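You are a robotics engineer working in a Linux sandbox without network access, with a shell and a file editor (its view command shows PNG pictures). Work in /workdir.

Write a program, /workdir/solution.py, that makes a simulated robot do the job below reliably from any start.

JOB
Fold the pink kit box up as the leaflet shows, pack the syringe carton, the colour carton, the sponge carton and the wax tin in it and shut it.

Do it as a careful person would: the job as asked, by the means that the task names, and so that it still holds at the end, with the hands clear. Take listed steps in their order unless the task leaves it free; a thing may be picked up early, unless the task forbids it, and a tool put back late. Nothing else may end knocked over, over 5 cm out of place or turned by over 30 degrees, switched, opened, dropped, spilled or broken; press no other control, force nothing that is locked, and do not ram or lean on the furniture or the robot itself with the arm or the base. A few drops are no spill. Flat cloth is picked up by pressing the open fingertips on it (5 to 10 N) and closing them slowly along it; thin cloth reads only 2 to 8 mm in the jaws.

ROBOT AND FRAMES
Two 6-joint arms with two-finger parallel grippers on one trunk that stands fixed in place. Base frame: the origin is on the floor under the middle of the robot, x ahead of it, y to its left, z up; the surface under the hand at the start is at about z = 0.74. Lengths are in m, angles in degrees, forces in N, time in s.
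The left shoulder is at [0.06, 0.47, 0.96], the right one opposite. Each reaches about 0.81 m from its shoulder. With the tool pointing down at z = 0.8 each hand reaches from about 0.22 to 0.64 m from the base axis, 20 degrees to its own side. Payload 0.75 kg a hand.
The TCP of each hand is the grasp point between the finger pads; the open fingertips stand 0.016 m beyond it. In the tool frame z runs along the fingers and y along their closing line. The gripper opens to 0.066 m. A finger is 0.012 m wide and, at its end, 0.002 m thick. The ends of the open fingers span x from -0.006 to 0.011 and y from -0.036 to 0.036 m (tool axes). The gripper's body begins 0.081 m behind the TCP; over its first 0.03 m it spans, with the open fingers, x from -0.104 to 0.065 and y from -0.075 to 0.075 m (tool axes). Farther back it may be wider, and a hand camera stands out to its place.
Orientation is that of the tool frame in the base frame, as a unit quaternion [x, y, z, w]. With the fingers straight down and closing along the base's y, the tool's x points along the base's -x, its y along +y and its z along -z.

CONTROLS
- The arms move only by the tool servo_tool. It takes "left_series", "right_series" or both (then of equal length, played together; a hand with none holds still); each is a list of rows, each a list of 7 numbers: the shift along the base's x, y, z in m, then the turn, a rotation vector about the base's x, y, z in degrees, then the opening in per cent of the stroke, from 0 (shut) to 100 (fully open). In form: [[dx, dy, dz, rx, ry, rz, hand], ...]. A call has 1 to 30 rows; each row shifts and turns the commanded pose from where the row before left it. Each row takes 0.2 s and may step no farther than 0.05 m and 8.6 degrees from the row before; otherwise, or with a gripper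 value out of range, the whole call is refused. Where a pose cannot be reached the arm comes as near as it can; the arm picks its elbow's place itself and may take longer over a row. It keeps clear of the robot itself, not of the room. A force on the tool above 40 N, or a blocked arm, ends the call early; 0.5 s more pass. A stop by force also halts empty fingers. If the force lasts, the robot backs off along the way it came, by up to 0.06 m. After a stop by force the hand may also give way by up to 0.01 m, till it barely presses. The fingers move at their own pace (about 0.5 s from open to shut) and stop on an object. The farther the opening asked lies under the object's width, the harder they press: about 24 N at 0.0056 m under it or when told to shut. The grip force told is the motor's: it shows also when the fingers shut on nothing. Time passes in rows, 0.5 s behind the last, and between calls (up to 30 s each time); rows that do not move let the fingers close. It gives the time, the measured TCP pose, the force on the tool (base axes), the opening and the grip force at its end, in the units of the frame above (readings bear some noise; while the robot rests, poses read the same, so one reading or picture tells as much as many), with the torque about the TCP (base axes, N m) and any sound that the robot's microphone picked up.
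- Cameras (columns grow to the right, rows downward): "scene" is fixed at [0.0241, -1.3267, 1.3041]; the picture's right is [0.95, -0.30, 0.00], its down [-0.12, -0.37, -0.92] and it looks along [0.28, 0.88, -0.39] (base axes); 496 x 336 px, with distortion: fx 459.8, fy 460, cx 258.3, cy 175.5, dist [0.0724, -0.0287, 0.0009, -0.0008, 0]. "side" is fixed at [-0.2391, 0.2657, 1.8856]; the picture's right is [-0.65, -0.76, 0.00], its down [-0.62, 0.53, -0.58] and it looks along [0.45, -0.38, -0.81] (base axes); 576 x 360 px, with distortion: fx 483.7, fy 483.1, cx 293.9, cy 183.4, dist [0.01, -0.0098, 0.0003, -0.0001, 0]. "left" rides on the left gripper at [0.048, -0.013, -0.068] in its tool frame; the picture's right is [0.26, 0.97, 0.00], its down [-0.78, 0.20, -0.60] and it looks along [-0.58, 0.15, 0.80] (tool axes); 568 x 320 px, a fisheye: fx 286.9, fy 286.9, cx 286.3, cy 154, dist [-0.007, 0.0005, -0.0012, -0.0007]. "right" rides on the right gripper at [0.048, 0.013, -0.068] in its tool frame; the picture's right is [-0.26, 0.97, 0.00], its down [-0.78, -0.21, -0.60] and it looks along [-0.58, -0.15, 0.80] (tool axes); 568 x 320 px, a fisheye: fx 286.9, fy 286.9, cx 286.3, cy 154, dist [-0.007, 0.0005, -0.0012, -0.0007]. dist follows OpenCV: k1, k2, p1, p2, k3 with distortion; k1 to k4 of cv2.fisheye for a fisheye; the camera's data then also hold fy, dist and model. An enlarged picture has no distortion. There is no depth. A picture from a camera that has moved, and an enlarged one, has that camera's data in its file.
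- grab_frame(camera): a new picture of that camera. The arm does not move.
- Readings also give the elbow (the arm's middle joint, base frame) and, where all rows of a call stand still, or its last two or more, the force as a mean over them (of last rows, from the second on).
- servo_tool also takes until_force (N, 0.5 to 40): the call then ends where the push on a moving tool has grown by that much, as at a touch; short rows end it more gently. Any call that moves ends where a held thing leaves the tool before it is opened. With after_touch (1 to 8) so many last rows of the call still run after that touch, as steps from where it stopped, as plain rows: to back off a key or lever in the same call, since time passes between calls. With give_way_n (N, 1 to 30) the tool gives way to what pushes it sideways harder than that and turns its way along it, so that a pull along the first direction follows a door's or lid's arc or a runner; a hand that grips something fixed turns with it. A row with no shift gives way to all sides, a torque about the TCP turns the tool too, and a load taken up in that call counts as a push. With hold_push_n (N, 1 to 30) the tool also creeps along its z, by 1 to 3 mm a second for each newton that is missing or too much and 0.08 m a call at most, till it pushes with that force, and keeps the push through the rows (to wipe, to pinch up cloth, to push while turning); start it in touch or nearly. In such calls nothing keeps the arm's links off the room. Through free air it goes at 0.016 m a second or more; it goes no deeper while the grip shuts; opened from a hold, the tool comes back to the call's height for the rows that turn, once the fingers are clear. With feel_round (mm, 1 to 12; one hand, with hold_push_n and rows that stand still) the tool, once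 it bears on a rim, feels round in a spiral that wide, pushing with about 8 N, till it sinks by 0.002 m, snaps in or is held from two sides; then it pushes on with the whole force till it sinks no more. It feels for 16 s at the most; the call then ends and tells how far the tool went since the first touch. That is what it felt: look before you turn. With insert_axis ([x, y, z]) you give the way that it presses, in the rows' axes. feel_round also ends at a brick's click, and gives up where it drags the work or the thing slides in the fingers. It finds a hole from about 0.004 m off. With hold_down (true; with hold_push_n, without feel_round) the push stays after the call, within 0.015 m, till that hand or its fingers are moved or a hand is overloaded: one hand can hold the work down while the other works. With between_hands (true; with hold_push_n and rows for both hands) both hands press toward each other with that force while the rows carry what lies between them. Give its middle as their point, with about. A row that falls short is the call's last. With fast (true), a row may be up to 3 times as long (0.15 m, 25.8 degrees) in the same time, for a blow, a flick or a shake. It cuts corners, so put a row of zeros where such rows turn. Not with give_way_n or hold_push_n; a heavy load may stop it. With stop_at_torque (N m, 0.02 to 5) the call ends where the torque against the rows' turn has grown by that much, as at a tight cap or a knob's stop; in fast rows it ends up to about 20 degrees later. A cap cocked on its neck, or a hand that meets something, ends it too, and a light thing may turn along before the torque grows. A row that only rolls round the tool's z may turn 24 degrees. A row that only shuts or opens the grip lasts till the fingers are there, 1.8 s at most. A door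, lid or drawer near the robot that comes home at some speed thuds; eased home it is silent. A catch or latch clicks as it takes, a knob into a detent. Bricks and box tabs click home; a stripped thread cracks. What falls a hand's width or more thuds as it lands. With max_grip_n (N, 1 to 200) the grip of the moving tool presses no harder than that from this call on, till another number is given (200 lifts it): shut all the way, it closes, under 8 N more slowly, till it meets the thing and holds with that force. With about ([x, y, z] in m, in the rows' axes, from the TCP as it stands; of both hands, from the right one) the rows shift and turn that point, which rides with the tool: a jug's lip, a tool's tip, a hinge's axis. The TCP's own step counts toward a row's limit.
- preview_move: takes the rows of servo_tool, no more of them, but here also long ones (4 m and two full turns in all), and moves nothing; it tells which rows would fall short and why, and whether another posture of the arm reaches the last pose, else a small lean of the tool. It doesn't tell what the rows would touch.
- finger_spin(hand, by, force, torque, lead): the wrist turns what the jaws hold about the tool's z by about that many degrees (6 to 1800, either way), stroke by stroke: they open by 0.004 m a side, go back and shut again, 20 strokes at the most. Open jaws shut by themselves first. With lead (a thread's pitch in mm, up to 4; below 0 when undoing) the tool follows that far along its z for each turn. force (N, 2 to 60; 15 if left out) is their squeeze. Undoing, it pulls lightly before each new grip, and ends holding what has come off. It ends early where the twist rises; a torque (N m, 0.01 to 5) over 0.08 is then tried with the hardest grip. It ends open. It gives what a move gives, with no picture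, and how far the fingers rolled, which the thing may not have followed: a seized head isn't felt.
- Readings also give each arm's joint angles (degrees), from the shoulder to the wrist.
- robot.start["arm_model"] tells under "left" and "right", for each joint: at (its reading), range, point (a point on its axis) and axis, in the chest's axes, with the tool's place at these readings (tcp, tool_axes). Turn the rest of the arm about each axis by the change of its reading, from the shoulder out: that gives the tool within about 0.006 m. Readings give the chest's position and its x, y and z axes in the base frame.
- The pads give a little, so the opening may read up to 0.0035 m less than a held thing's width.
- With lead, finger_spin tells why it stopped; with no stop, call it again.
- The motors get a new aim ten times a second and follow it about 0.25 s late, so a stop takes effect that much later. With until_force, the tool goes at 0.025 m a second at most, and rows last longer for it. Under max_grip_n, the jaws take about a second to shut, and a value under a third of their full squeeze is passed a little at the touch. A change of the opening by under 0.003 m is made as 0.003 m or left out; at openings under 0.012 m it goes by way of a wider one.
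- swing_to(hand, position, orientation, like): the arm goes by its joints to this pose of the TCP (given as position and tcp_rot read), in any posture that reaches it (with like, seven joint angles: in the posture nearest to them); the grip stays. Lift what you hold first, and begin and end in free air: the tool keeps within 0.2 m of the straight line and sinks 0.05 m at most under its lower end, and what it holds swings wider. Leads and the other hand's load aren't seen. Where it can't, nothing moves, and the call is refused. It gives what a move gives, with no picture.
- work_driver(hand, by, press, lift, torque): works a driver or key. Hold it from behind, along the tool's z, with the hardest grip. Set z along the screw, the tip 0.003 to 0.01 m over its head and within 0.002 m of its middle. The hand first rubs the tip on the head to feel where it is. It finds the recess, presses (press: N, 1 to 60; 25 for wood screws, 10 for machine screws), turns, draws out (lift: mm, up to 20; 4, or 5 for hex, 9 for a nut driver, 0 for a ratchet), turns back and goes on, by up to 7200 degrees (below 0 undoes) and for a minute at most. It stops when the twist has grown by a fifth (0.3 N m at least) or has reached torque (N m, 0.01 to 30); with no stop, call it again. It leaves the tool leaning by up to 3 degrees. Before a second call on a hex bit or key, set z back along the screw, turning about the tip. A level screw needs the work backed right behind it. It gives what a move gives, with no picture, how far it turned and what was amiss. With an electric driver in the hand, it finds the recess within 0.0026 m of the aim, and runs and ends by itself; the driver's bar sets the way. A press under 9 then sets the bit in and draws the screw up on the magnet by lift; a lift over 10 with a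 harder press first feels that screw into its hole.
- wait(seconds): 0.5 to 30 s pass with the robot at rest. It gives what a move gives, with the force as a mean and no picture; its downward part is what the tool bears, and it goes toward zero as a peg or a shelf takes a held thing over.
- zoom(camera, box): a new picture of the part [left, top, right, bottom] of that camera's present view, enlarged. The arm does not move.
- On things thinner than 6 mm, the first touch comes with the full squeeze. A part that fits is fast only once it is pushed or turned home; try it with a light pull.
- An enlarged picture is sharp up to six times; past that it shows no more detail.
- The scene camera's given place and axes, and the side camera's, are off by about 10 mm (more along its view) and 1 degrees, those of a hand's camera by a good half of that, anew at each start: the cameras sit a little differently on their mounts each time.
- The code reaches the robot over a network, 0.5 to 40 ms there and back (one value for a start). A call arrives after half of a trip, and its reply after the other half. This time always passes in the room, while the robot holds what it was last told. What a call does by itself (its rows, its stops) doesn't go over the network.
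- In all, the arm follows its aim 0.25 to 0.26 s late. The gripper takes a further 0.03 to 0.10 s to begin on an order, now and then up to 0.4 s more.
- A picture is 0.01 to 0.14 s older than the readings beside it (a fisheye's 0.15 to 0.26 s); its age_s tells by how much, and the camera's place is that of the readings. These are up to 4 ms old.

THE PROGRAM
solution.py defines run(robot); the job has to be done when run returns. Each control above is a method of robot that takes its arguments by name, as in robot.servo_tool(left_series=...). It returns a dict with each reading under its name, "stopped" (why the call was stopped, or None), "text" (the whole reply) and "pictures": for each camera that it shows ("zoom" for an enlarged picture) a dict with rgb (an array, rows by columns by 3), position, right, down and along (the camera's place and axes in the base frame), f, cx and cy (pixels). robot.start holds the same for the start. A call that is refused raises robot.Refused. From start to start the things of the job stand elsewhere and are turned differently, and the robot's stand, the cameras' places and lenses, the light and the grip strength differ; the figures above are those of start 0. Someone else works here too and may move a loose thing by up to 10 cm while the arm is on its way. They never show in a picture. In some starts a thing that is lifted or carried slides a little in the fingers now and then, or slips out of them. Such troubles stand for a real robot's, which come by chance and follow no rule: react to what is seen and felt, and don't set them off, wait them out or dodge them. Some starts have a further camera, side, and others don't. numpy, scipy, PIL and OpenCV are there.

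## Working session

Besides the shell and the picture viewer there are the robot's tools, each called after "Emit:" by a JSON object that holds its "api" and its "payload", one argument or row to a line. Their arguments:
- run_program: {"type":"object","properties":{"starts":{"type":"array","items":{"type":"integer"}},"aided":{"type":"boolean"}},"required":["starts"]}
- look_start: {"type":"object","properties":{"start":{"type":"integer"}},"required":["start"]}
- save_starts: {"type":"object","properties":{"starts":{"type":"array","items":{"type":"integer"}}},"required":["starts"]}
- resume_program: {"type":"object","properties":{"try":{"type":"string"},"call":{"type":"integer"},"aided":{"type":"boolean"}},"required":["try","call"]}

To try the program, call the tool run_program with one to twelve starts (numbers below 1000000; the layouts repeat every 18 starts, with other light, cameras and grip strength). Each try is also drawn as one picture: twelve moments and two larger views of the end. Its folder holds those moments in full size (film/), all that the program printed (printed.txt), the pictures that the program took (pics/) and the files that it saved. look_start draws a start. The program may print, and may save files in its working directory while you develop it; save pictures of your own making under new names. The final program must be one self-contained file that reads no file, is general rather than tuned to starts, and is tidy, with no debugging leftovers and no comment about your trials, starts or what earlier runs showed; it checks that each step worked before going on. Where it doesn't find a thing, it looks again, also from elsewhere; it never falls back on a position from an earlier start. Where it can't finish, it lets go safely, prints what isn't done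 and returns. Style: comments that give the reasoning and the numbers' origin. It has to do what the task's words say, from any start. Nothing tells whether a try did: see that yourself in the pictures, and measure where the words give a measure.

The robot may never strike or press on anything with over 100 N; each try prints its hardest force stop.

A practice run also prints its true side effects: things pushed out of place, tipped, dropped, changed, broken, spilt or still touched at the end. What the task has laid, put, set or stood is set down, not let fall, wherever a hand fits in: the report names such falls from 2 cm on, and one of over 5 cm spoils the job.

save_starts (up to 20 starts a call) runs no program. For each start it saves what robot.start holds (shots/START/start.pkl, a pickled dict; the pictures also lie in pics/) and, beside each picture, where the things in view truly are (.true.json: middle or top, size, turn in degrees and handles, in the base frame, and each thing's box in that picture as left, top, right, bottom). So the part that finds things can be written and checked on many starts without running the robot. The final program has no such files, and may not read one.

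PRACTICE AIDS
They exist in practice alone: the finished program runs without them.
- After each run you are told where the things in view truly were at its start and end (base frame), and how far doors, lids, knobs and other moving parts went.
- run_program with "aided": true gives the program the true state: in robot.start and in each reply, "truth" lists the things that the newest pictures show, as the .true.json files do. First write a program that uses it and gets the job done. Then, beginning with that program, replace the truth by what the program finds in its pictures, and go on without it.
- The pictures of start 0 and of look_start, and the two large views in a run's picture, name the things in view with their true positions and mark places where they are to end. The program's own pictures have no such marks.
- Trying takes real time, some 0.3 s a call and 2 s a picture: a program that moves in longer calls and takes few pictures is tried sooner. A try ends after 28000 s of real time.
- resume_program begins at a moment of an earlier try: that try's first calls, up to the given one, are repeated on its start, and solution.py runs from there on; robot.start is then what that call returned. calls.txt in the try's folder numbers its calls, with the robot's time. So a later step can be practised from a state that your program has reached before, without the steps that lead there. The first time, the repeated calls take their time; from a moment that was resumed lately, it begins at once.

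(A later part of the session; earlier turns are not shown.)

```bash
cd /workdir; wc -l src/*.py; cat src/h_fold.py
```

```text
   143 src/a_geometry.py
   147 src/b_blank.py
   308 src/c_vision.py
   249 src/d_things.py
   306 src/e_arm.py
   172 src/f_bench.py
   413 src/g_mover.py
   492 src/h_fold.py
   198 src/i_lid.py
    69 src/j_job.py
  2497 total
# ----------------------------------------------------------------------------------------- folding

def set_left_by(angle):
    """The angle that a crease keeps after 30 s at a larger one; the law was measured on this card."""
    return 0.632 * (angle - 10) + 1


def overfold_for(kept):
    return (kept - 1) / 0.632 + 10


LYING = 15  # below this angle the cameras cannot tell a panel from one that lies on the table


class Compass:
    """One hand raising a panel the way a pair of compasses draws an arc.

    One fingertip, the needle, holds the parent panel down at some distance from the crease. The
    other takes the panel by its free edge, and follows that edge's arc as the hand leans about the
    needle and the jaws close. Points here are (distance beyond the crease, height).
    """

    def __init__(self, name, length, along, yaw, slide=0):
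        i = INDEX[name]
        self.name, self.length, self.yaw = name, length, yaw
        self.slide = slide  # how far a go may shift the whole blank toward the needle
        self.away, self.tangent = AWAY[i], -AXIS[i]
        self.origin = self.away * (self.away @ PIVOT[i]) + abs(self.tangent) * along
        self.needle = 1 if (rot(Z, yaw) @ Y) @ self.away < 0 else -1

    def pose(self, distance, lean, width, z=CARD):
        return hand(self.origin - self.away * distance + z * Z, self.yaw, lean, heading(-self.away), self.needle, width)

    def edge(self, distance, angle):
        """From the needle to the lower corner of the panel's free edge."""
        return self.length * unit(angle) + CARD / 2 * unit(angle - 90) + (distance, -CARD / 2)

    def width(self, distance, lean, angle):
        """The opening at which the other finger touches the panel: its edge, or its face."""
        if angle < lean + 84:
            edge = self.edge(distance, angle)
            return edge @ unit(lean) - 0.1 * max(0, edge @ unit(lean + 90))  # the pad is 6 degrees askew
        normal = unit(angle - 90)
        return (CARD / 2 + normal @ (distance, -CARD / 2)) / max(unit(lean) @ normal, 0.05)

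    def plan(self, start, end):
        """The needle's distance, and rows of (lean, opening, angle) as far as one go can take it."""
        flat = start < LYING
        # On a flat panel the other tip stands on the table, one thickness of card below the needle.
        lean = -2.6 if flat else float(np.clip(start - 52, -1, 20))
        # The open jaws leave 5 mm of play beside the edge.
        distance = max(d for d in np.arange(5, 42, 0.5) if self.width(d, lean, start) < OPEN - 4.8)
        held_at = self.edge(distance, start) @ unit(lean + 90)
        # Beyond 27 degrees the needle slips under a flat panel's grip. The edge may slide along the
        # pad only from a steep start: that drags at the needle, which then pierces if it leans more.
        may_slide = start >= 44
        steepest = 27 if flat else 32 if may_slide else 38
        rows = [(lean, self.width(distance, lean, start), start)]
        for angle in np.arange(start + 1, end + 0.1):
            edge = self.edge(distance, angle)
            sticking = heading(edge) - np.degrees(np.arcsin(min(1, held_at / norm(edge))))
            if sticking > steepest and not may_slide:
                break
            lean = min(steepest, max(lean, sticking, angle - 65), lean + 1)
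            # Below 12 mm the jaws move by way of a wider opening, which would stab the card.
            if self.width(distance, lean, angle) < (14.5 if may_slide else 36):
                break
            rows.append((lean, self.width(distance, lean, angle), angle))
        return distance, np.array(rows)

    def needs(self, arm):
        flat, middle, steep = (self.plan(start, 0)[0] for start in (0, 30, 60))
        return [(arm, self.pose(flat, -3, OPEN), -21 * Z), (arm, self.pose(flat, 27, 50), -21 * Z),
                (arm, self.pose(flat, -3, OPEN, 75), NO_PUSH), (arm, self.pose(middle, 38, 45), -13 * Z),
                (arm, self.pose(steep, 32, 15), -16 * Z),
                (arm, self.pose(middle, 38, OPEN) @ shift(0, 0, -20), NO_PUSH),
                (None, frame(p=-self.slide * self.away), NO_PUSH)]


def spaced(rows, count):
    return rows[np.round(np.linspace(0, len(rows) - 1, count)).astype(int)]


def ear_pose(box, name, angle, gap=0.0):
    """Tool pose and opening with the outer fingertip behind an ear that stands at an angle.

    The tip pushes 15 mm from the ear's end and low down: pushed at its top, the ear would bend the
    side instead. The hand leans away from the box, and the jaws close across it.
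    """
    i = INDEX[name]
    su, sv = np.sign(PIVOT[i, :2])
    angles = box.angles.copy()
    angles[PARENT[i]], angles[i] = min(90, angles[PARENT[i]] + 3), angle
    F = panel_frames(angles)[i]
    point = apply(F, (su * 102, sv * (abs(CORNERS[i][:, 1]).max() - 15), 0))
    point[2] = np.clip(point[2], 11, 14)
    opening = float(min(np.clip(40 - 0.3 * angle, 26, 50) + gap, OPEN))
    R = rot(Y, -su * np.clip((angle - 70) / 4, 0, 15)) @ hand((0, 0, 0), -90, 28, 90 * sv)[:3, :3]
    end = grid([-1.35, 8.5], np.sign(R[0, 1] * su) * (opening / 2 + np.array([0, 2.1])), [16]).reshape(-1, 3)
    ahead = ((end - end.mean(0)) @ R.T @ F[:3, 2]).max() + gap
    return frame(R, point - R @ end.mean(0) - ahead * F[:3, 2] * (1, 1, 0) / norm(F[:2, 2])), opening


def scoop_pose(v, z, lean, opening=OPEN):
    """The left hand before the middle of the front wall, with its lower fingertip at (v, z)."""
    return hand((0, v, z), 0, lean, 90, 1, opening)


def fork_pose(wall, slope, opening=CARD):
    """The left hand along the inner wall, 12 mm from its crease, for these angles to the table."""
    tip = FRONT_CREASE + 53.8 * unit(wall + 1) + 12 * unit(slope) + CARD / 2 * unit(slope - 90)
    return scoop_pose(*tip, 90 - slope, opening)


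def rolling_pose(wall, top, inner, along, lean, gap):
    """The left hand's pose and opening for these angles of the front's three creases.

    Its upper fingertip is on the inner wall, `along` from its crease. Its lower one is behind the
    front wall's outer face by `gap`.
    """
    slope = wall + top + inner
    upper = 47.1 * unit(wall) + 6.7 * unit(wall + top) + along * unit(slope) + CARD / 2 * unit(slope - 90)
    opening = (gap + CARD / 2 - upper @ unit(wall - 90)) / (unit(-lean) @ unit(wall - 90))
    return hand((ROLL_AT, *(FRONT_CREASE + upper)), 0, lean, 90, -1, opening), opening


def pinch_pose(opening):
    """The left hand low astride the upright front wall, its outer finger on the wall."""
    return hand((ROLL_AT, 78.1, 18), 0, 0, 90, 1, opening)


def front_pin(u):
    """Where the right hand holds the base: in line with a push at u, or the box would turn."""
    return hand((u * 0.9, -15, 0), -90, 25, -90)


FRONT_CREASE = np.array([76.6, CARD / 2])
ROLL_AT, PRESS_AT = 54, -57  # u of the two hands on the front wall: over its tabs, clear of each other
# The arguments of rolling_pose as the inner wall is rolled over, and the force (v, z) that creases
# of about 0.28 N m ask for. The wall stays some degrees short of upright while the inner wall
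# passes over the ears: pushed in by the wall, they would jam it.
ROLLING = ((60, 6, 80, 37, 46, 10, -2, -1), (72, 9, 96, 37, 32, 3, -2, -3), (80, 11, 108, 37, 18, 0, -1, -4),
           (84, 11, 118, 38, 8, 0, 0, -4), (87, 12, 128, 39, 3, 0, 0, -4), (89, 13, 136, 41, 0, 0, 0, -4))
INNER_WALL = Compass('inner wall', 44, 0, 0)
EAR_GAP = 21  # the top of a side at 78 degrees stands out by 10 mm; the finger must pass it
EAR_PIN = {'back': hand((0, 55, 0), 0, 30, 90), 'front': hand((0, -45, 0), 0, 30, -90)}
WALL_PRESS = hand((PRESS_AT, 72, 0), 90, 20, 180)


class Folder(Mover):
    """The leaflet's steps up to the wings and the flap."""

    def needle_share(self, arm, compass):
        """What part of the downward force the needle bears, by the moment about the TCP."""
        R = self.box.pose[:3, :3]
        moment, force = 1000 * arm.reading('moment') @ R, arm.reading('wrist_force') @ R
        return 0.5 + (moment @ compass.tangent + 16 * force @ compass.away) / max(force[2], 8) / max(arm.width, 20)

    def draw_arc(self, arm, compass, end, seconds):
        """One go of the compass from the panel's present angle. Returns the angle reached."""
        box, name = self.box, compass.name
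        start = max(box[name], 0)
        distance, rows = compass.plan(start, end)
        lean, force = (-3.0, 20) if start < LYING else (rows[0, 0], 17 if start < 45 else 13)
        self.hover(arm, compass.pose(distance, lean, OPEN, 28 + compass.length * unit(min(start, 90))[1]), OPEN)
        if abs(box[name] - start) > 4:
            return None
        if start >= LYING:
            self.work(arm, compass.pose(distance - 4, lean, OPEN, 11))
        arm.finger = compass.needle
        self.press(arm, lambda z: compass.pose(distance, lean, OPEN, z), force,
                   sideways=-(4 if start < LYING else 2) * compass.away)
        reached = (self.lift_edge if start < LYING else self.push_edge)(arm, compass, distance, rows, lean, force)
        self.rig.wait(seconds)
        self.release(arm)
        leave = box.pose @ compass.pose(distance + 15, min(rows[-1, 0], 25), OPEN, 62)
        arm.reach([arm.pose @ shift(0, 0, -20), leave], OPEN)
        return reached

    def lift_edge(self, arm, compass, distance, rows, lean, force):
        """Lifts a flat panel by the friction on its cut edge."""
        def stand():
            # The robot presses no deeper while the jaws shut, so the force must settle beforehand.
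            self.work(arm, [compass.pose(distance, lean, OPEN - 2)] * 5, **holding(force))

        # Both tips have to be down, the needle bearing the most; that changes within half a degree.
        stand()
        for way, tries in ((-1, 5), (1, 6)):
            for _ in range(tries):
                if (self.needle_share(arm, compass) - 0.7) * way > 0:
                    break
                lean += 0.5 * way
                stand()
        self.work(arm, [compass.pose(distance, lean, OPEN - k) for k in (2, 3, 4, 5, 5, 5, 5)], 30,
                  max_grip_n=14, **holding(force))
        # Friction barely matches the crease at 15 to 30 degrees; pauses there let the crease give.
        # Later the grip is eased, or it would draw the leaning needle along.
        reached = 0
        for part, grip in zip(np.split(spaced(rows, 18), (6, 9, 12)), (14, 14, 13, 10)):
            self.work(arm, [compass.pose(distance, tilt + lean + 2.6, width) for tilt, width, _ in part],
                      max_grip_n=grip, **holding(force, 15))
            if arm.width < 35:
                break
            reached = part[-1, 2]
            self.rig.wait(12)
        return reached

    def push_edge(self, arm, compass, distance, rows, lean, force):
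        """Takes a raised panel farther."""
        start = rows[0, 2]
        path = np.r_[np.linspace((lean, OPEN, start), rows[0], 4)[[1, 2, 3, 3]],
                     spaced(rows, min(36, len(rows) // 3 + 2))]
        # The pads give by about 1.5 mm. A shallow panel is lifted by friction, which takes more.
        squeeze, limit = (4.5, 10) if start < 22 else (1.5, 15)
        # A leaning tip pierces the card from about 25 N, so it presses less as the lean grows.
        for low, high, most in ((-5, 20, force), (20, 33, 13), (33, 46, 9)):
            part = path[(low <= path[:, 0]) & (path[:, 0] < high)]
            poses = [compass.pose(distance, tilt, width) for tilt, width, _ in part]
            if poses and self.work(arm, poses, part[:, 1] - squeeze, (1 - most) * Z, step=50, turn=8,
                                   max_grip_n=limit, **holding(most, part[-1, 0])):
                break
        return rows[-1, 2]

    def raise_panel(self, compass, least, aim, most):
        """Overfolds a panel until it stays at `least` or more, aiming at `aim`, never past `most`."""
        box, name, arm = self.box, compass.name, self.right
        end = overfold_for(aim)
        for _ in range(14):
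            if box[name] >= least:
                return
            self.ensure(compass.needs(arm))
            self.park(self.left)
            start = box[name]
            reached = self.draw_arc(arm, compass, min(end, most), 10 if start < 27 else 30)
            if reached is None:
                continue
            box.expect(name, max(start, set_left_by(reached) - 4), 12)
            # Folded this far, a side presses its ears on the flat walls, which splays them.
            for ear in (NAMES[i] for i in np.flatnonzero(PARENT == INDEX[name]) if reached > 140):
                box.expect(ear, min(box[ear], -10), 12)
            self.observe(arm, name, within=2.5 if reached > 110 else 6)
            # From a shallow start the needle slides up to the crease, and the go falls short.
            if reached > min(end, most) - 2 and start > 55:
                end += np.clip((aim - box[name]) / 0.632, 0, 14)
        if box[name] < least - 4:
            raise Trouble('the %s stays at %.0f degrees' % (name, box[name]))

    def fold_sides(self):
        """Leaflet, step 2. The window is narrow: the inner wall must pass between the sides, and
        a side that leans outward lifts its ears into the front wall's fold.
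        """
        # Each go shifts the blank toward the needle, so the far side first takes it off the leaflet.
        for name in ('far side', 'near side'):
            self.raise_panel(Compass(name, 46.7, 0, 90, 30), 85, 91, 160)

    def ear_needs(self):
        needs = [(self.left, EAR_PIN['back'], -20 * Z), (self.right, EAR_PIN['front'], -20 * Z)]
        for end, part, angle in itertools.product(('near', 'far'), ('back', 'front'), (-14, 60, 160)):
            M, _ = ear_pose(STANDING, '%s %s ear' % (end, part), angle, EAR_GAP * (angle < 0))
            needs.append((self.right if part == 'back' else self.left, M, NO_PUSH))
        return needs

    def pin(self, arm, M, force, lean):
        """Holds the base down with shut fingers, so that the other hand can push the box."""
        self.hover(arm, shift(0, 0, 75) @ M, OPEN)
        arm.reach(self.box.pose @ shift(0, 0, 60) @ M, 0)
        self.press(arm, lambda z: shift(0, 0, z + 1) @ M, force, lean)

    def sweep_ear(self, arm, name, end):
        box = self.box
        start = box[name]
        M, opening = ear_pose(box, name, start, EAR_GAP)
        self.hover(arm, shift(0, 0, 60) @ M, opening)
        arm.reach(box.pose @ ear_pose(box, name, start, EAR_GAP)[0], step=15, within=2.5)
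        poses, openings = zip(*(ear_pose(box, name, a) for a in np.linspace(start, end, int((end - start) / 8) + 2)))
        stopped = self.work(arm, poses, openings)
        for _ in range(0 if stopped else 3):
            arm.make_up()
        self.rig.wait(30)
        back = [ear_pose(box, name, a)[0] for a in np.linspace(end, set_left_by(end) - 22, 8)]
        arm.trim = np.zeros(3)
        self.work(arm, back)
        arm.reach(box.pose @ shift(0, 0, 60) @ back[-1])

    def fold_ears(self):
        """Leaflet, step 3. The front ears must not stand in the way of the inner wall, and the back
        ears not in the way of the back wall.
        """
        box = self.box
        for part, arm, least, aim in (('back', self.right, 88, 94), ('front', self.left, 84, 88)):
            names = [name for name in ('near %s ear' % part, 'far %s ear' % part) if box[name] < least]
            if not names:
                continue
            self.ensure(self.ear_needs() + self.front_needs())
            self.park(arm)
            self.pin(self.other(arm), EAR_PIN[part], 18, 30)
            for name in names:
                end = overfold_for(aim) - 3
                self.observe(arm, name)
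                for _ in range(4):
                    self.sweep_ear(arm, name, end)
                    box.expect(name, set_left_by(end) - 3, 12)
                    self.observe(arm, name)
                    if box[name] >= least:
                        break
                    end = min(end + np.clip((aim - box[name]) / 0.632, 0, 12), 172)
                if box[name] < least - 5:
                    raise Trouble('the %s stays at %.0f degrees' % (name, box[name]))
            self.lift_off(self.other(arm))

    def front_needs(self):
        left, right = self.left, self.right
        return INNER_WALL.needs(left)[:3] + [
            (left, scoop_pose(183, 4, 45), NO_PUSH), (left, scoop_pose(77, 42, 58), -8 * Y),
            (left, fork_pose(0, 112), -8 * Z), (left, fork_pose(55, 108), -5 * Y),
            (left, rolling_pose(*ROLLING[3][:6])[0], -9 * Z), (left, pinch_pose(10), -9 * Z),
            (right, front_pin(0), -19 * Z), (right, front_pin(ROLL_AT), -19 * Z),
            (right, shift(0, 0, 50) @ WALL_PRESS, -30 * Z), (right, shift(0, 0, 90) @ WALL_PRESS, NO_PUSH)]

    def front_locked(self):
        """Unless its tabs hold it, the front wall springs back to 60 degrees or so."""
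        return self.box['front wall'] > 82 and self.box['wall top'] + self.box['inner wall'] > 160

    def observe_front(self, wall, top, inner, doubt, top_doubt):
        """The wall's top is too narrow to be measured well, so its angle is mostly taken as given."""
        self.box.expect('front wall', wall, doubt)
        self.box.expect('wall top', top, top_doubt)
        self.box.expect('inner wall', inner, doubt)
        self.observe(self.left, 'front wall', within=4)

    def crease_inner_wall(self):
        """Bends the inner wall's own crease beforehand, and leaves the front wall half raised.

        Of two fresh creases in a row the first takes all the bend, and the tabs would then strike
        the base short of their slots. Pressed on the table, the first one is spared.
        """
        box, left = self.box, self.left
        if box['front wall'] < 8:
            # The edge of a flat panel has to be lifted before a finger goes under it.
            self.park(self.right)
            box.expect('inner wall', 0, 0.5)
            self.draw_arc(left, INNER_WALL, 90, 1)
            box.expect('inner wall', 12, 4)
        self.pin(self.right, front_pin(0), 17, 25)
        self.hover(left, scoop_pose(185, 55, 45), OPEN)
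        left.finger = 1
        left.reach(box.pose @ scoop_pose(184, 3.5, 45), within=1)
        self.work(left, [scoop_pose(170, 3.5, 45), scoop_pose(160, 7, 45), fork_pose(35, 45, OPEN)], push=(0, -2, 2),
                  step=6)
        widths = np.linspace(OPEN, CARD, 9)[1:]
        self.work(left, [fork_pose(35, 45, width) for width in widths], widths)
        left.finger = 0
        left.grip(0)
        if left.width > 1:
            self.work(left, [fork_pose(20, 55), fork_pose(0, 65)], push=-8 * Z, step=6, turn=4)
            self.work(left, [fork_pose(0, slope) for slope in (80, 95, 112)], turn=4)
            self.rig.wait(20)
            self.work(left, [fork_pose(10, 105), fork_pose(30, 105), fork_pose(55, 108)], push=(0, -3, 2), step=6)
            self.rig.wait(10)
            self.work(left, [fork_pose(42, 98), fork_pose(28, 88)], push=NO_PUSH, step=6)
            expected = (28, 2, 56)
        else:
            expected = (10, 0, 9)
        left.grip(30, rows=3)
        left.reach(left.pose @ shift(0, 0, -55), step=12)
        self.observe_front(*expected, 12, 2)

    def stand_front_wall(self):
        """Gets the lower finger under the half raised wall, and pushes it 41 mm from its crease."""
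        box, left = self.box, self.left
        if not self.right.load.any():
            self.pin(self.right, front_pin(0), 17, 25)
        self.hover(left, scoop_pose(185, 65, 45), OPEN)
        left.finger = 1
        left.reach(box.pose @ scoop_pose(125, 5, 45), step=12)
        way = [scoop_pose(*(FRONT_CREASE + 41 * unit(a) + CARD / 2 * unit(a - 90)), lean)
               for a, lean in ((33, 48), (50, 52), (65, 56), (80, 58), (92, 58))]
        if not self.work(left, way, push=-5 * Y, step=6):
            left.make_up()
            self.rig.wait(25)
        left.trim = np.zeros(3)
        self.work(left, [scoop_pose(100, 36, 55), scoop_pose(118, 32, 52), scoop_pose(180, 82, 50)], push=NO_PUSH,
                  step=10)
        left.finger = 0
        self.observe_front(48, box['wall top'], box['inner wall'], 10, 2)

    def raise_front(self):
        """Leaflet, step 4."""
        box = self.box
        for _ in range(6):
            creased = box['wall top'] + box['inner wall'] > 35
            if creased and box['front wall'] > 40:
                break
            if not self.right.load.any():
                self.ensure(self.front_needs())
            if creased:
                self.stand_front_wall()
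            else:
                self.crease_inner_wall()
        else:
            raise Trouble('the front wall stays at %.0f degrees' % box['front wall'])
        if self.right.load.any():
            self.lift_off(self.right)

    def roll_front(self):
        """Leaflet, step 5: the left hand rolls the inner wall over the ears and pinches it to the
        front wall; the right hand presses on their top until the tabs click into their slots.
        """
        box, left, right = self.box, self.left, self.right
        if self.front_locked():
            return box.lock_front()
        self.ensure(self.front_needs())
        self.park(left)
        self.pin(right, front_pin(ROLL_AT), 17, 25)
        wall, top, inner = box['front wall'], box['wall top'], box['inner wall']
        rows = [(a, *((b, c) if b + c > top + inner else (top, inner)), *rest)
                for a, b, c, *rest in ROLLING if a > min(wall, 80)]
        M, opening = rolling_pose(wall, top, inner - 18, 37, rows[0][4], 16)
        self.hover(left, shift(0, 0, 50) @ M, OPEN)
        left.finger = -1
        left.reach(box.pose @ M, opening, within=2)
        for row in rows:
            M, opening = rolling_pose(*row[:6])
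            if self.work(left, M, [opening - 1.5], (0, *row[6:]), step=6, turn=4):
                raise Trouble('the inner wall jammed')
            left.make_up(0)
        left.finger = 0
        for _ in range(4):
            # The pinch must be low to have leverage, and the jaws only slide down while they are slack.
            self.work(left, [pinch_pose(24)] * 3, 24, -3 * Z)
            for _ in range(4):
                if left.miss[2] < -1.5:
                    left.make_up(3)
            self.work(left, [pinch_pose(w) for w in (20, 16, 12, 10, 10, 10, 10)], [18, 13] + [0] * 5, NO_PUSH)
            if left.width < 10.5:  # three layers of card
                break
        left.goal, left.trim = left.pose, np.zeros(3)
        left.grip(0, 12)  # eased, so that the inner wall can slide down
        for name, angle in (('front wall', 90), ('wall top', 60), ('inner wall', 120)):
            box.expect(name, angle, 1)
        self.lift_off(right, 40)
        right.reach(box.pose @ hand((-20, -60, 100), 0, 25, -110))
        caught = any(self.press_tabs(v) for v in (0, 1.5, -1.5))
        right.reach(box.pose @ shift(-25, -120, 110) @ WALL_PRESS)
        self.park(right)
        left.grip(30)
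        self.lift_off(left)
        self.observe_front(*((90, 88, 92, 3, 3) if caught else (54, 32, 78, 20, 8)))
        if not self.front_locked():
            raise Trouble('the tabs of the inner wall did not catch')
        box.lock_front()

    def press_tabs(self, v):
        """Presses on the ridge of the pinched front wall. Tells whether both tabs clicked."""
        box, right, clicks = self.box, self.right, self.rig.clicks
        right.reach(box.pose @ shift(0, -90, 100) @ WALL_PRESS)
        box.update(right.look())
        # The left forearm passes overhead, so the right hand comes and goes low, over the box.
        low = [shift(0, v - 30, 70) @ WALL_PRESS, shift(0, v, 65) @ WALL_PRESS]
        right.reach(box.pose @ low)
        right.reach(box.pose @ shift(0, v, 59) @ WALL_PRESS, within=1)
        for z, force in ((54, 6), (53, 12), (52, 18), (51, 23), (50, 26), (49, 29), (48, 31), (48, 33)):
            stopped = self.work(right, [shift(0, v, z) @ WALL_PRESS] * 3, push=-force * Z)
            if force > 20 and not stopped and self.rig.clicks == clicks:
                self.rig.wait(10)  # the creases creep, which saves force: the robot stops at 40 N
            slid_off = apply(right.pose, TIP)[2] < 44
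            if stopped or slid_off or self.rig.clicks > clicks + 1:
                break
        if self.rig.clicks > clicks + 1:
            # The slots now hold the inner wall, and without the pinch it goes all the way down.
            box.expect('wall top', 88, 3)
            box.expect('inner wall', 92, 3)
            self.left.grip(30)
            self.work(right, [shift(0, v + 1, 49) @ WALL_PRESS] * 4, push=-28 * Z)
            self.rig.wait(20)
        self.unload(right)
        right.reach([shift(0, 0, 62 - apply(right.pose, TIP)[2]) @ right.pose, box.pose @ low[0]])
        return self.rig.clicks > clicks + 1

    def fold_wings(self):
        """Leaflet, step 6. The wings must pass inside the sides. The flap is left springy: it is
        its pressure on the front wall that keeps the lid shut.
        """
        for name in ('far wing', 'near wing'):
            self.raise_panel(Compass(name, 39, -205, 90, 15), 91, 97, 170)
        self.raise_panel(Compass('flap', 37.5, 0, 0), 52, 61, 115)


STANDING = Box()
STANDING.angles[[INDEX['near side'], INDEX['far side']]] = 90
```

```bash
cd /workdir; cat src/j_job.py; cat dev/b.sh; cat dev/sub.py
```

```text
# ----------------------------------------------------------------------------------------- the job

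class Job(Packer):
    """The steps in their order, each tried again from a fresh look if it fails."""

    def clear_the_table(self):
        """Chooses where the box is to be folded, and takes the things out of its way."""
        # Of the places with room enough, it takes the nearest to the middle of the arms' common reach.
        self.site = self.best_place(self.ear_needs() + self.front_needs(), planar(375, -50, 0))
        self.make_way(WORK_AREA, between(self.box.pose, self.site, 5))

    def steps(self):
        """(step, what it achieves, the creases that it may leave anywhere if it fails)."""
        front = ('front wall', 'inner wall')
        return [(self.survey, 'finding the box and the things', ()),
                (self.clear_the_table, 'making room for the box', ()),
                (self.fold_sides, 'folding the sides up', ('near side', 'far side')),
                (self.fold_ears, 'turning the ears in', [name for name in NAMES if 'ear' in name.split()]),
                (self.raise_front, 'raising the front wall', front),
                (self.roll_front, 'locking the front wall', front),
                (self.fold_wings, 'folding the wings and the flap', ('near wing', 'far wing', 'flap')),
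                (self.pack, 'packing the things', ()),
                (self.shut_lid, 'shutting the lid', ('back wall', 'lid', 'flap'))]

    def withdraw(self):
        """Puts a held thing back, and takes the hands off the box: last the one that holds it down."""
        if self.carried:
            with suppress(Trouble):
                self.bring(self.carried[-1], self.box.top + 12)
        for arm in sorted(self.rig.arms, key=lambda arm: arm.load[2], reverse=True):
            if apply(arm.pose, TIP)[2] < self.box.top + 25 or arm.load.any():
                with suppress(Trouble):
                    self.release(arm)
                    arm.reach(arm.pose @ shift(0, 0, -45), step=12)
            with suppress(Trouble):
                self.park(arm)
        self.carried = None

    def take_stock(self, creases):
        """Measures the box anew, these creases from scratch."""
        self.box.doubt = np.maximum(self.box.doubt, 3.5)
        for name in creases:
            self.box.expect(name, self.box[name], 25)
        arm = self.left if 'front wall' in creases or self.box.pose[1, 3] > 0 else self.right
        for name in creases or ['base']:
            self.observe(arm, name, within=5)
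        self.park(arm)

    def attempt(self, step, creases):
        """Tells whether the step was done within four tries."""
        for tried in range(4):
            try:
                if tried and self.table:
                    self.take_stock(creases)
                step()
                return True
            except Exception as failure:  # a fit to a picture that shows nothing can fail numerically, too
                print('%s: %s' % (step.__name__.replace('_', ' '), failure))
                self.withdraw()
        return False


def run(robot):
    job = Job(robot)
    steps = job.steps()
    while steps and job.attempt(steps[0][0], steps[0][2]):
        del steps[0]
    job.withdraw()
    print('Not done: %s.' % ', '.join(what for _, what, _ in steps) if steps else 'The box is packed and shut.')
#!/bin/bash
# b.sh [extra files or python lines] -> solution.py with the harness
cd /workdir; cat src/[a-y]*.py dev/wrap.py > dev/lib.py; cp dev/lib.py solution.py
for a in "$@"; do if [ -f "dev/$a" ]; then cat "dev/$a" >> solution.py; else echo "$a" >> solution.py; fi; done
python3 -c "import ast;ast.parse(open('solution.py').read())"
cat src/[a-y]*.py | python3 -c "
import ast,sys,collections,builtins
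t=ast.parse(sys.stdin.read());n=[]
for s in t.body:
    if isinstance(s,(ast.FunctionDef,ast.ClassDef)):n.append(s.name)
    elif isinstance(s,ast.Assign):n+=[x.id for g in s.targets for x in ast.walk(g) if isinstance(x,ast.Name) and isinstance(x.ctx,ast.Store)]
    elif isinstance(s,(ast.Import,ast.ImportFrom)):n+=[a.asname or a.name for a in s.names]
d=[k for k,c in collections.Counter(n).items() if c>1]
if d:print('DUPLICATE',d)
st={x.id for x in ast.walk(t) if isinstance(x,ast.Name) and not isinstance(x.ctx,ast.Load)}|{x.arg for x in ast.walk(t) if isinstance(x,ast.arg)}|{x.name for x in ast.walk(t) if isinstance(x,(ast.FunctionDef,ast.ExceptHandler))}
u={x.id for x in ast.walk(t) if isinstance(x,ast.Name)}-st-set(n)-set(dir(builtins))
if u:print('UNDEFINED',u)
"
def sub(f,a,b):
    import glob
    p=glob.glob('/workdir/src/'+f+'*')[0];s=open(p).read();assert s.count(a)==1,(f,a[:60],s.count(a));open(p,'w').write(s.replace(a,b))
def between(f,a,b,new):
    "replace from the start of a up to (not including) b"
    import glob
    p=glob.glob('/workdir/src/'+f+'*')[0];s=open(p).read();assert s.count(a)==1,(f,a[:60],s.count(a));i=s.index(a);j=s.index(b,i+1) if b else len(s);open(p,'w').write(s[:i]+new+s[j:])
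```

```bash
cd /workdir; cat src/f_bench.py; sed -n 1,140p src/g_mover.py
```

```text
# ----------------------------------------------------------------------------- looking and finding

PARKING = {'left': np.array([290, 340, 230]), 'right': np.array([290, -400, 230])}
# Arguments of looking_at in the box frame, for the left hand; the right one mirrors them.
CALIBRATING = ((0, 100, 270, 0, 0, 0), (60, 90, 220, -90, 15, 90), (-60, 100, 200, 0, 40, 90),
               (0, 120, 210, 90, 25, 45), (60, 60, 230, -45, 30, 180), (-80, 110, 190, 0, 25, 20),
               (0, 90, 330, -60, 35, 100), (0, 110, 280, 30, 45, 110), (0, 130, 340, 0, 30, 120),
               (0, 150, 380, -90, 30, 90), (0, 150, 400, -45, 45, 130))


class Bench:
    """The scene as it is known, and the ways of looking at it."""

    def __init__(self, robot):
        self.rig = Rig(robot)
        self.left, self.right = self.rig.arms
        self.box, self.items = Box(), kit_items()
        self.calibration, self.table, self.views = None, None, []

    def other(self, arm):
        return self.right if arm is self.left else self.left

    def fly(self, arm, M, opening=None, within=None):
        """Takes a hand to a pose in the world, over the box and the things."""
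        arm.travel(arm.within_reach(M), max(self.box.top, 20) + 35, opening, within)

    def park(self, arm):
        """Takes an arm to its own side, out of the other's way."""
        if norm(apply(arm.pose, TIP) - PARKING[arm.side]) > 30:
            self.fly(arm, hand(PARKING[arm.side]), OPEN)

    def look_round(self):
        """Pictures of the whole table; leaning toward the robot, a camera sees the far side."""
        views = []
        for arm in self.rig.arms:
            self.park(arm)
        for arm, places in ((self.left, (330, 110)), (self.right, (-380, -160))):
            for y, lean in zip(np.repeat(places, 2), (-25, 18, 18, -25)):
                self.fly(arm, hand((300, y, 260), 0, lean), OPEN)
                views.append(arm.look())
            self.park(arm)
        return views

    def survey(self):
        """Finds the flat blank, calibrates the arms on it, and maps what else is on the table."""
        for arm in self.rig.arms:
            arm.travel(hand(PARKING[arm.side] + 30 * Z), 260, OPEN)
        self.views = self.look_round()
        self.calibration = Calibration(self.rig, self.views)
        # The search covers all of the table on which the 480 mm long blank is within reach.
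        self.box.pose = search_box(self.views, self.box.angles, planar(400, -150, 0), 320, 60)
        self.calibration.begin(self.box.pose)
        for view in sorted(self.views, key=self._blank_in_view, reverse=True)[:4]:
            self.calibrate_by(view)
        if not self.calibration.sightings:
            raise Trouble('the flat box was not found')
        for arm in (self.right, self.left):
            if self.calibrate(arm) < 2:
                raise Trouble('the %s camera did not make out the flat box' % arm.side)
            arm.balance = white_balance([v for v in self.views if v.arm is arm], self.box)
            self.park(arm)
        self.rig.leaflet = Leaflet(self.views)
        for item in self.items:
            if not self.sight(item, self.views, 2.5):
                self.find(item)
        self.table = TableMap(self.views, self.box, self.items)

    def _blank_in_view(self, view):
        return (~view.colours_at(apply(self.box.pose, RIM_POINT)[None])[1]).sum()

    def calibrate_by(self, view):
        """Adds a picture to the calibration if it shows the box well."""
        box, sigma = self.box, np.r_[25, 25, 15, 4, 4, 4, np.clip(self.box.doubt, 0.3, 2)]
        fit = Fit(view, box.pose, box.angles, sigma)
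        if fit.share < 0.75:
            fit = max(fit, Fit(view, search_box([view], box.angles, box.pose, 80, 15), box.angles, sigma),
                      key=lambda f: f.found.sum())
        # The first fit's search was drawn to its guess; this one starts from the answer.
        fit = Fit(view, fit.pose, box.angles, np.minimum(sigma, [4] * 3 + [1] * 3 + [2] * len(NAMES)))
        if fit.share < 0.65 or fit.found.sum() < 80:
            return False
        self.calibration.add(view, fit)
        box.pose = self.calibration.solve()
        return True

    def calibrate(self, arm):
        """Looks at the box's near end with the hand turned and leant in ways as it will be at work."""
        s, good = (1 if arm is self.left else -1), 0
        # If too few of the poses are within reach, they are aimed at another part of the blank.
        shifts = (0, 50) if arm is self.left else (50, -40)
        for more, (u, v, distance, yaw, lean, toward) in itertools.product(shifts, CALIBRATING):
            M = self.box.pose @ looking_at((u, s * (v + more), 0), distance, s * yaw, lean, s * toward)
            # The tips stay between the robot's trunk and the leaflet, which stands behind the blank.
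            tip = apply(M, TIP)
            if arm.room(M) > 0 and 100 < tip[0] < self.box.pose[0, 3] + 60 and apply(inv(self.box.pose), tip)[0] < 60:
                arm.travel(M, 120, OPEN)
                self.views.append(arm.look())
                good += self.calibrate_by(self.views[-1])
            if good == 6:
                break
        return good

    def viewpoints(self, arm, target, distance):
        """Poses from which an arm can look at a point, the plainest first and each unlike the last."""
        home = heading(SHOULDER[arm.side] - target)
        options = grid([0, 60], [0, 45, -45, 90, -90], [0, 15, 30, 45], [home, 180, 0]).reshape(-1, 4)
        options = options[np.argsort(abs(options[:, :3]) @ (0.4, 0.3, 1), kind='stable')]
        poses = np.array([looking_at(target, distance + more, *turns) for more, *turns in options])
        others = apply(self.other(arm).pose, HULL)
        apart = norm(apply(poses[:, None], HULL)[:, :, None] - others, axis=-1).min((1, 2))
        eyes = []
        for M in poses[(arm.room(poses) > 0) & (apart > 90) & (apply(poses, TIP)[:, 2] > self.box.top + 30)]:
            eye = apply(M, arm.mount[:3, 3])
            if all(norm(eye - before) > 90 for before in eyes):
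                eyes.append(eye)
                yield M

    def observe(self, arm, *names, at=None, within=2.5):
        """Looks at the box until it is made out and the named creases are measured; returns the view."""
        box, wanted = self.box, [INDEX[name] for name in names]
        if at is None:
            at = np.mean([box.points(n, CORNERS[INDEX[n]]).mean(0) for n in names or ['base']], 0) * (0.8, 0.9, 1)
        seen = False
        for _, M in zip(range(4), self.viewpoints(arm, apply(box.pose, at), 260)):
            self.fly(arm, M, OPEN)
            view = arm.look()
            seen |= box.update(view)
            if seen and (box.doubt[wanted] < within).all():
                break
        if not seen or (box.doubt[wanted] > 2.5 * within).any():
            raise Trouble('the %s camera did not make out the %s' % (arm.side, ' and '.join(names) or 'box'))
        return view

    def sight(self, item, views, worst, stances=None):
        """Takes the item's pose from its best sighting in some pictures, if one is good enough."""
        found, stances = [], stances or item.stances
        for misfit, M in (sighting for view in views for sighting in item.sightings(view, self.box, stances)):
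            # Off the bare table, a patch of its colour is more likely to be something else.
            misfit += 2 * (self.table is not None and self.table.room(M[:3, 3]) == 0)
            if misfit < worst and 150 < M[0, 3] < 760 and -600 < M[1, 3] < 420:
                found.append((misfit + (0 if item.pose is None else 0.004 * norm(M[:2, 3] - item.pose[:2, 3])), M))
        if self.box.locked.any() and stances[0] is item.stances[0]:
            # Things in the box score 0.6 to 0.9, and under 0.2 if they are not there.
            found += [(-score, M) for score, M in (item.match_in(view, self.box) for view in views) if score > 0.4]
        if found:
            item.pose = min(found, key=lambda f: f[0])[1]
        return bool(found)

    def find(self, item, arm=None):
        """Looks for an item where it was last seen, and failing that all over the table."""
        for attempt in range(3):
            if item.pose is not None:
                looker = arm or (self.left if item.pose[1, 3] > -100 else self.right)
                self.park(self.other(looker))
                for _ in range(2):
                    # Glare, or a like colour behind it, spoils its outline from some sides only.
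                    views = []
                    for _, M in zip(range(3 + 2 * attempt), self.viewpoints(looker, item.pose[:3, 3], 300)):
                        self.fly(looker, M, OPEN)
                        views.append(looker.look())
                        if len(item.stances) == 1 and self.sight(item, views[-1:], 2.5 + attempt):
                            return
                    # A partial sighting only tells where to look next.
                    if not self.sight(item, views, 9):
                        break
                    if len(item.stances) > 1 and self.sight(item, views, 3.5 + attempt,
                                                            [item.likeliest_stance(views, self.box)]):
                        return
            self.sight(item, self.look_round(), 9)
        raise Trouble('the %s was not found' % item.name)


# ------------------------------------------------------------------------------------ moving things

# What the flat blank and the low fingers round it take up of the table: half width, v from, v to.
WORK_AREA = np.array([(155, -320, 165), (105, -320, 195), (50, -320, 245)])
BOX_AREA = np.array([(150, -320, 105)])  # the same once the front wall is up
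ITEM_GRIP = 8  # N: ample for things of some tens of grams, and gentle on light cartons


def beyond_area(area, B, P):
    """How far points P (world) lie outside an area round the box at pose(s) B; the least of them."""
    u, v, _ = np.moveaxis(apply(inv(B)[..., None, :, :], P), -1, 0)
    return np.min([np.max([abs(u) - half, low - v, v - high], 0) for half, low, high in area], 0).min(-1)


def between(A, B, count):
    """Poses on the table, evenly from A to B."""
    a, b = ([*M[:2, 3], heading(M[:, 0])] for M in (A, B))
    return planar(*np.linspace(a, b, count).T)


class Mover(Bench):
    """Moves the things and the box to where the arms can work on them."""

    def __init__(self, robot):
        super().__init__(robot)
        self.site = None  # where the box is to be for the work that needs both arms
        self.carried = None  # arm, item, grasp, width, and the place that it was taken from

    # ---- things

    def grasps(self, item, packing=False):
        """Tool poses in the item's frame, the width that each grips, and how awkward each is."""
        slack = (0, 25, -25, 45, -45) if item.size[0] > 100 and not packing else (0,)
        grips = item.grips if item.round or not packing else item.grips[:1]
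        leans, rolls = ((0, 10, -10), (0,)) if packing else ((0, 15, -15, 30, -30, 42, -42), (0, 13, -13))
        poses, widths, costs = [], [], []
        for grip, flip, lean, roll, along in itertools.product(grips, (0, 180), leans, rolls, slack):
            width = item.size[1] if item.round or grip else item.size[0]
            R = rot(Z, grip + flip - 90) @ rot(X, roll) @ rot(Y, lean) @ DOWN
            # The fingertips end 5 mm above the table, the last 16 mm of the pads round the middle.
            tip = (along, 0, 5 + (width / 2 + 6) * np.sin(np.radians(abs(roll)))) + 8 * R[:, 2] * (1, 1, 0)
            M = frame(R, tip - R @ TIP)
            if apply(M, HULL[HULL[:, 2] < -60])[:, 2].min() > 28:
                poses.append(M)
                widths.append(width)
                costs.append(abs(lean) * 0.4 + abs(roll) * 1.2 + abs(along) * 0.3 + (width > 50) * 5)
        return np.array(poses), np.array(widths), np.array(costs)

    def clear_of_others(self, item, P):
        """How far points (..., n, 3) are from the other things; the least of them."""
        spare = [np.full(P.shape[:-1], 100.0)]
        for thing in self.items:
            if thing is not item:
                spare.append((abs(apply(inv(thing.pose), P)[..., :2]) - thing.size[:2] / 2).max(-1))
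        return np.min(spare, (0, -1))

    def grasp_room(self, arm, item, M, width):
        """Room for the arm, and for its fingers to close on the item, at world poses M."""
        reach = np.stack([width / 2 + 2, width / 2 + 9, np.minimum(width + 16, OPEN) / 2 + 7], -1)
        corners = grid([-8, 14], [-1, 1], [8]).reshape(-1, 3)
        fingers = corners * np.stack(np.broadcast_arrays(1, reach, 1), -1)[..., None, :]
        fingers = apply(M[..., None, :, :], fingers.reshape(*reach.shape[:-1], -1, 3))
        spare = [arm.room(M), arm.room(shift(0, 0, 70) @ M), 2 * self.clear_of_others(item, fingers),
                 2 * self.box.clearance(fingers).min(-1),
                 self.box.clearance(apply(M[..., None, :, :], HULL[HULL[:, 2] < -60])).min(-1) - 20]
        return np.min(spare, 0)

    def best_grasp(self, arm, item, packing=False):
        """(pose in the item's frame, width) of the arm's best grasp, or None."""
        G, widths, costs = self.grasps(item, packing)
        room = self.grasp_room(arm, item, item.pose @ G, widths)
        costs = costs + abs(arm.yaw_of(item.pose @ G)) / 60
        k = np.argmax(np.minimum(room, 12) - costs + 100 * np.minimum(room, 0))
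        return (G[k], widths[k]) if room[k] > -2 else None

    def free_spot(self, arm, item, grasp, width, keep_free):
        """Where the arm best sets the item down: out of the way and handy for the left hand, or
        failing that nearer to the left arm. Returns None if there is no such place.
        """
        places = grid(np.arange(200, 640, 12), np.arange(-120, 400, 12), np.arange(0, 360, 30)).reshape(-1, 3)
        places = places[norm(places[:, :2] - SHOULDER['left'][:2], axis=1) < 620]
        B = planar(*places.T)
        rim = apply(B[:, None], item.rim)
        # Other things are kept far enough off for a finger to fit between.
        corners = self.box.corners
        box_area = [(abs(corners[:, 0]).max(), corners[:, 1].min(), corners[:, 1].max())]
        spare = np.min([self.table.room(rim).min(-1) - 10, self.clear_of_others(item, rim) - 24,
                        beyond_area(box_area, self.box.pose, rim) - 18], 0)
        B, rim, spare = B[spare > 0], rim[spare > 0], spare[spare > 0]
        spare = np.minimum(spare, self.grasp_room(arm, item, B @ grasp, width))
        G, widths, costs = self.grasps(item, True)
        handy = self.grasp_room(self.left, item, B[:, None] @ G[costs < 9], widths[costs < 9]).max(-1) - 4
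        away = np.min([beyond_area(area, M, rim) for area, M in keep_free], 0)
        score = (np.minimum(spare, 8) + np.minimum(handy, 8) + np.minimum(away, 15)
                 - 0.01 * norm(B[:, :2, 3] - item.pose[:2, 3], axis=1) - 1000 * (spare < 0))
        good = np.min([spare, handy, away], 0) > 0
        if good.any():
            # The fewer of the good places it blocks, the more room is left for the things to follow.
            others = apply(inv(B[good])[:, None], np.unique(B[good, :3, 3], axis=0)[::3])
            score[good] += 100 - 20 * (abs(others) < item.size / 2 + 48).all(-1).mean(-1)
        if len(B) == 0 or score.max() < -500:
            return None
        return B[score.argmax()]

    def pick(self, arm, item, grasp, width):
        """Takes the item, unless a last look shows that it has been moved. Tells if it is held."""
        opening = min(width + 16, OPEN)
        self.park(self.other(arm))
        before = item.pose
        R = (before @ grasp)[:3, :3]
        self.fly(arm, frame(R, before[:3, 3] - R @ (-35, 0, 103)), OPEN)  # all of it in the picture
        view = arm.look()
        if not self.sight(item, [view], 4):
            # Partly hidden, it is seen too poorly to correct its pose, but well enough to be sure of it.
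            if not any(norm(M[:2, 3] - before[:2, 3]) < 20 for _, M in item.sightings(view, self.box, item.stances)):
                return False
        if item.standing:
            return False
        # The outline does not tell a thing's ends apart, nor the tin's turn.
        turned = 0 if item.round else wrap(heading(item.pose[:, 0]) - heading(before[:, 0]), 180)
        item.pose = planar(*item.pose[:2, 3], heading(before[:, 0]) + turned)
        M = item.pose @ grasp
        if norm(item.pose[:2, 3] - before[:2, 3]) > 15 or abs(turned) > 15 or arm.room(M) < -6:
            return False
        arm.reach([arm.within_reach(shift(0, 0, z) @ M) for z in (55, 22)], opening, within=1.5)
        arm.reach(M, step=8)
        arm.grip(0, ITEM_GRIP, rows=9)
        if abs(arm.width - width + 1) < 6:
            self.carried = (arm, item, grasp, width, item.pose)
            return True
        self.let_go(arm, opening)
        return False

    def let_go(self, arm, opening):
        arm.grip(opening, rows=3)
        self.carried = None
        arm.reach(shift(0, 0, 60) @ arm.pose, step=12)

    def haul(self, poses, step):
        """Moves the hand that holds an item. Tells whether it still holds it."""
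```

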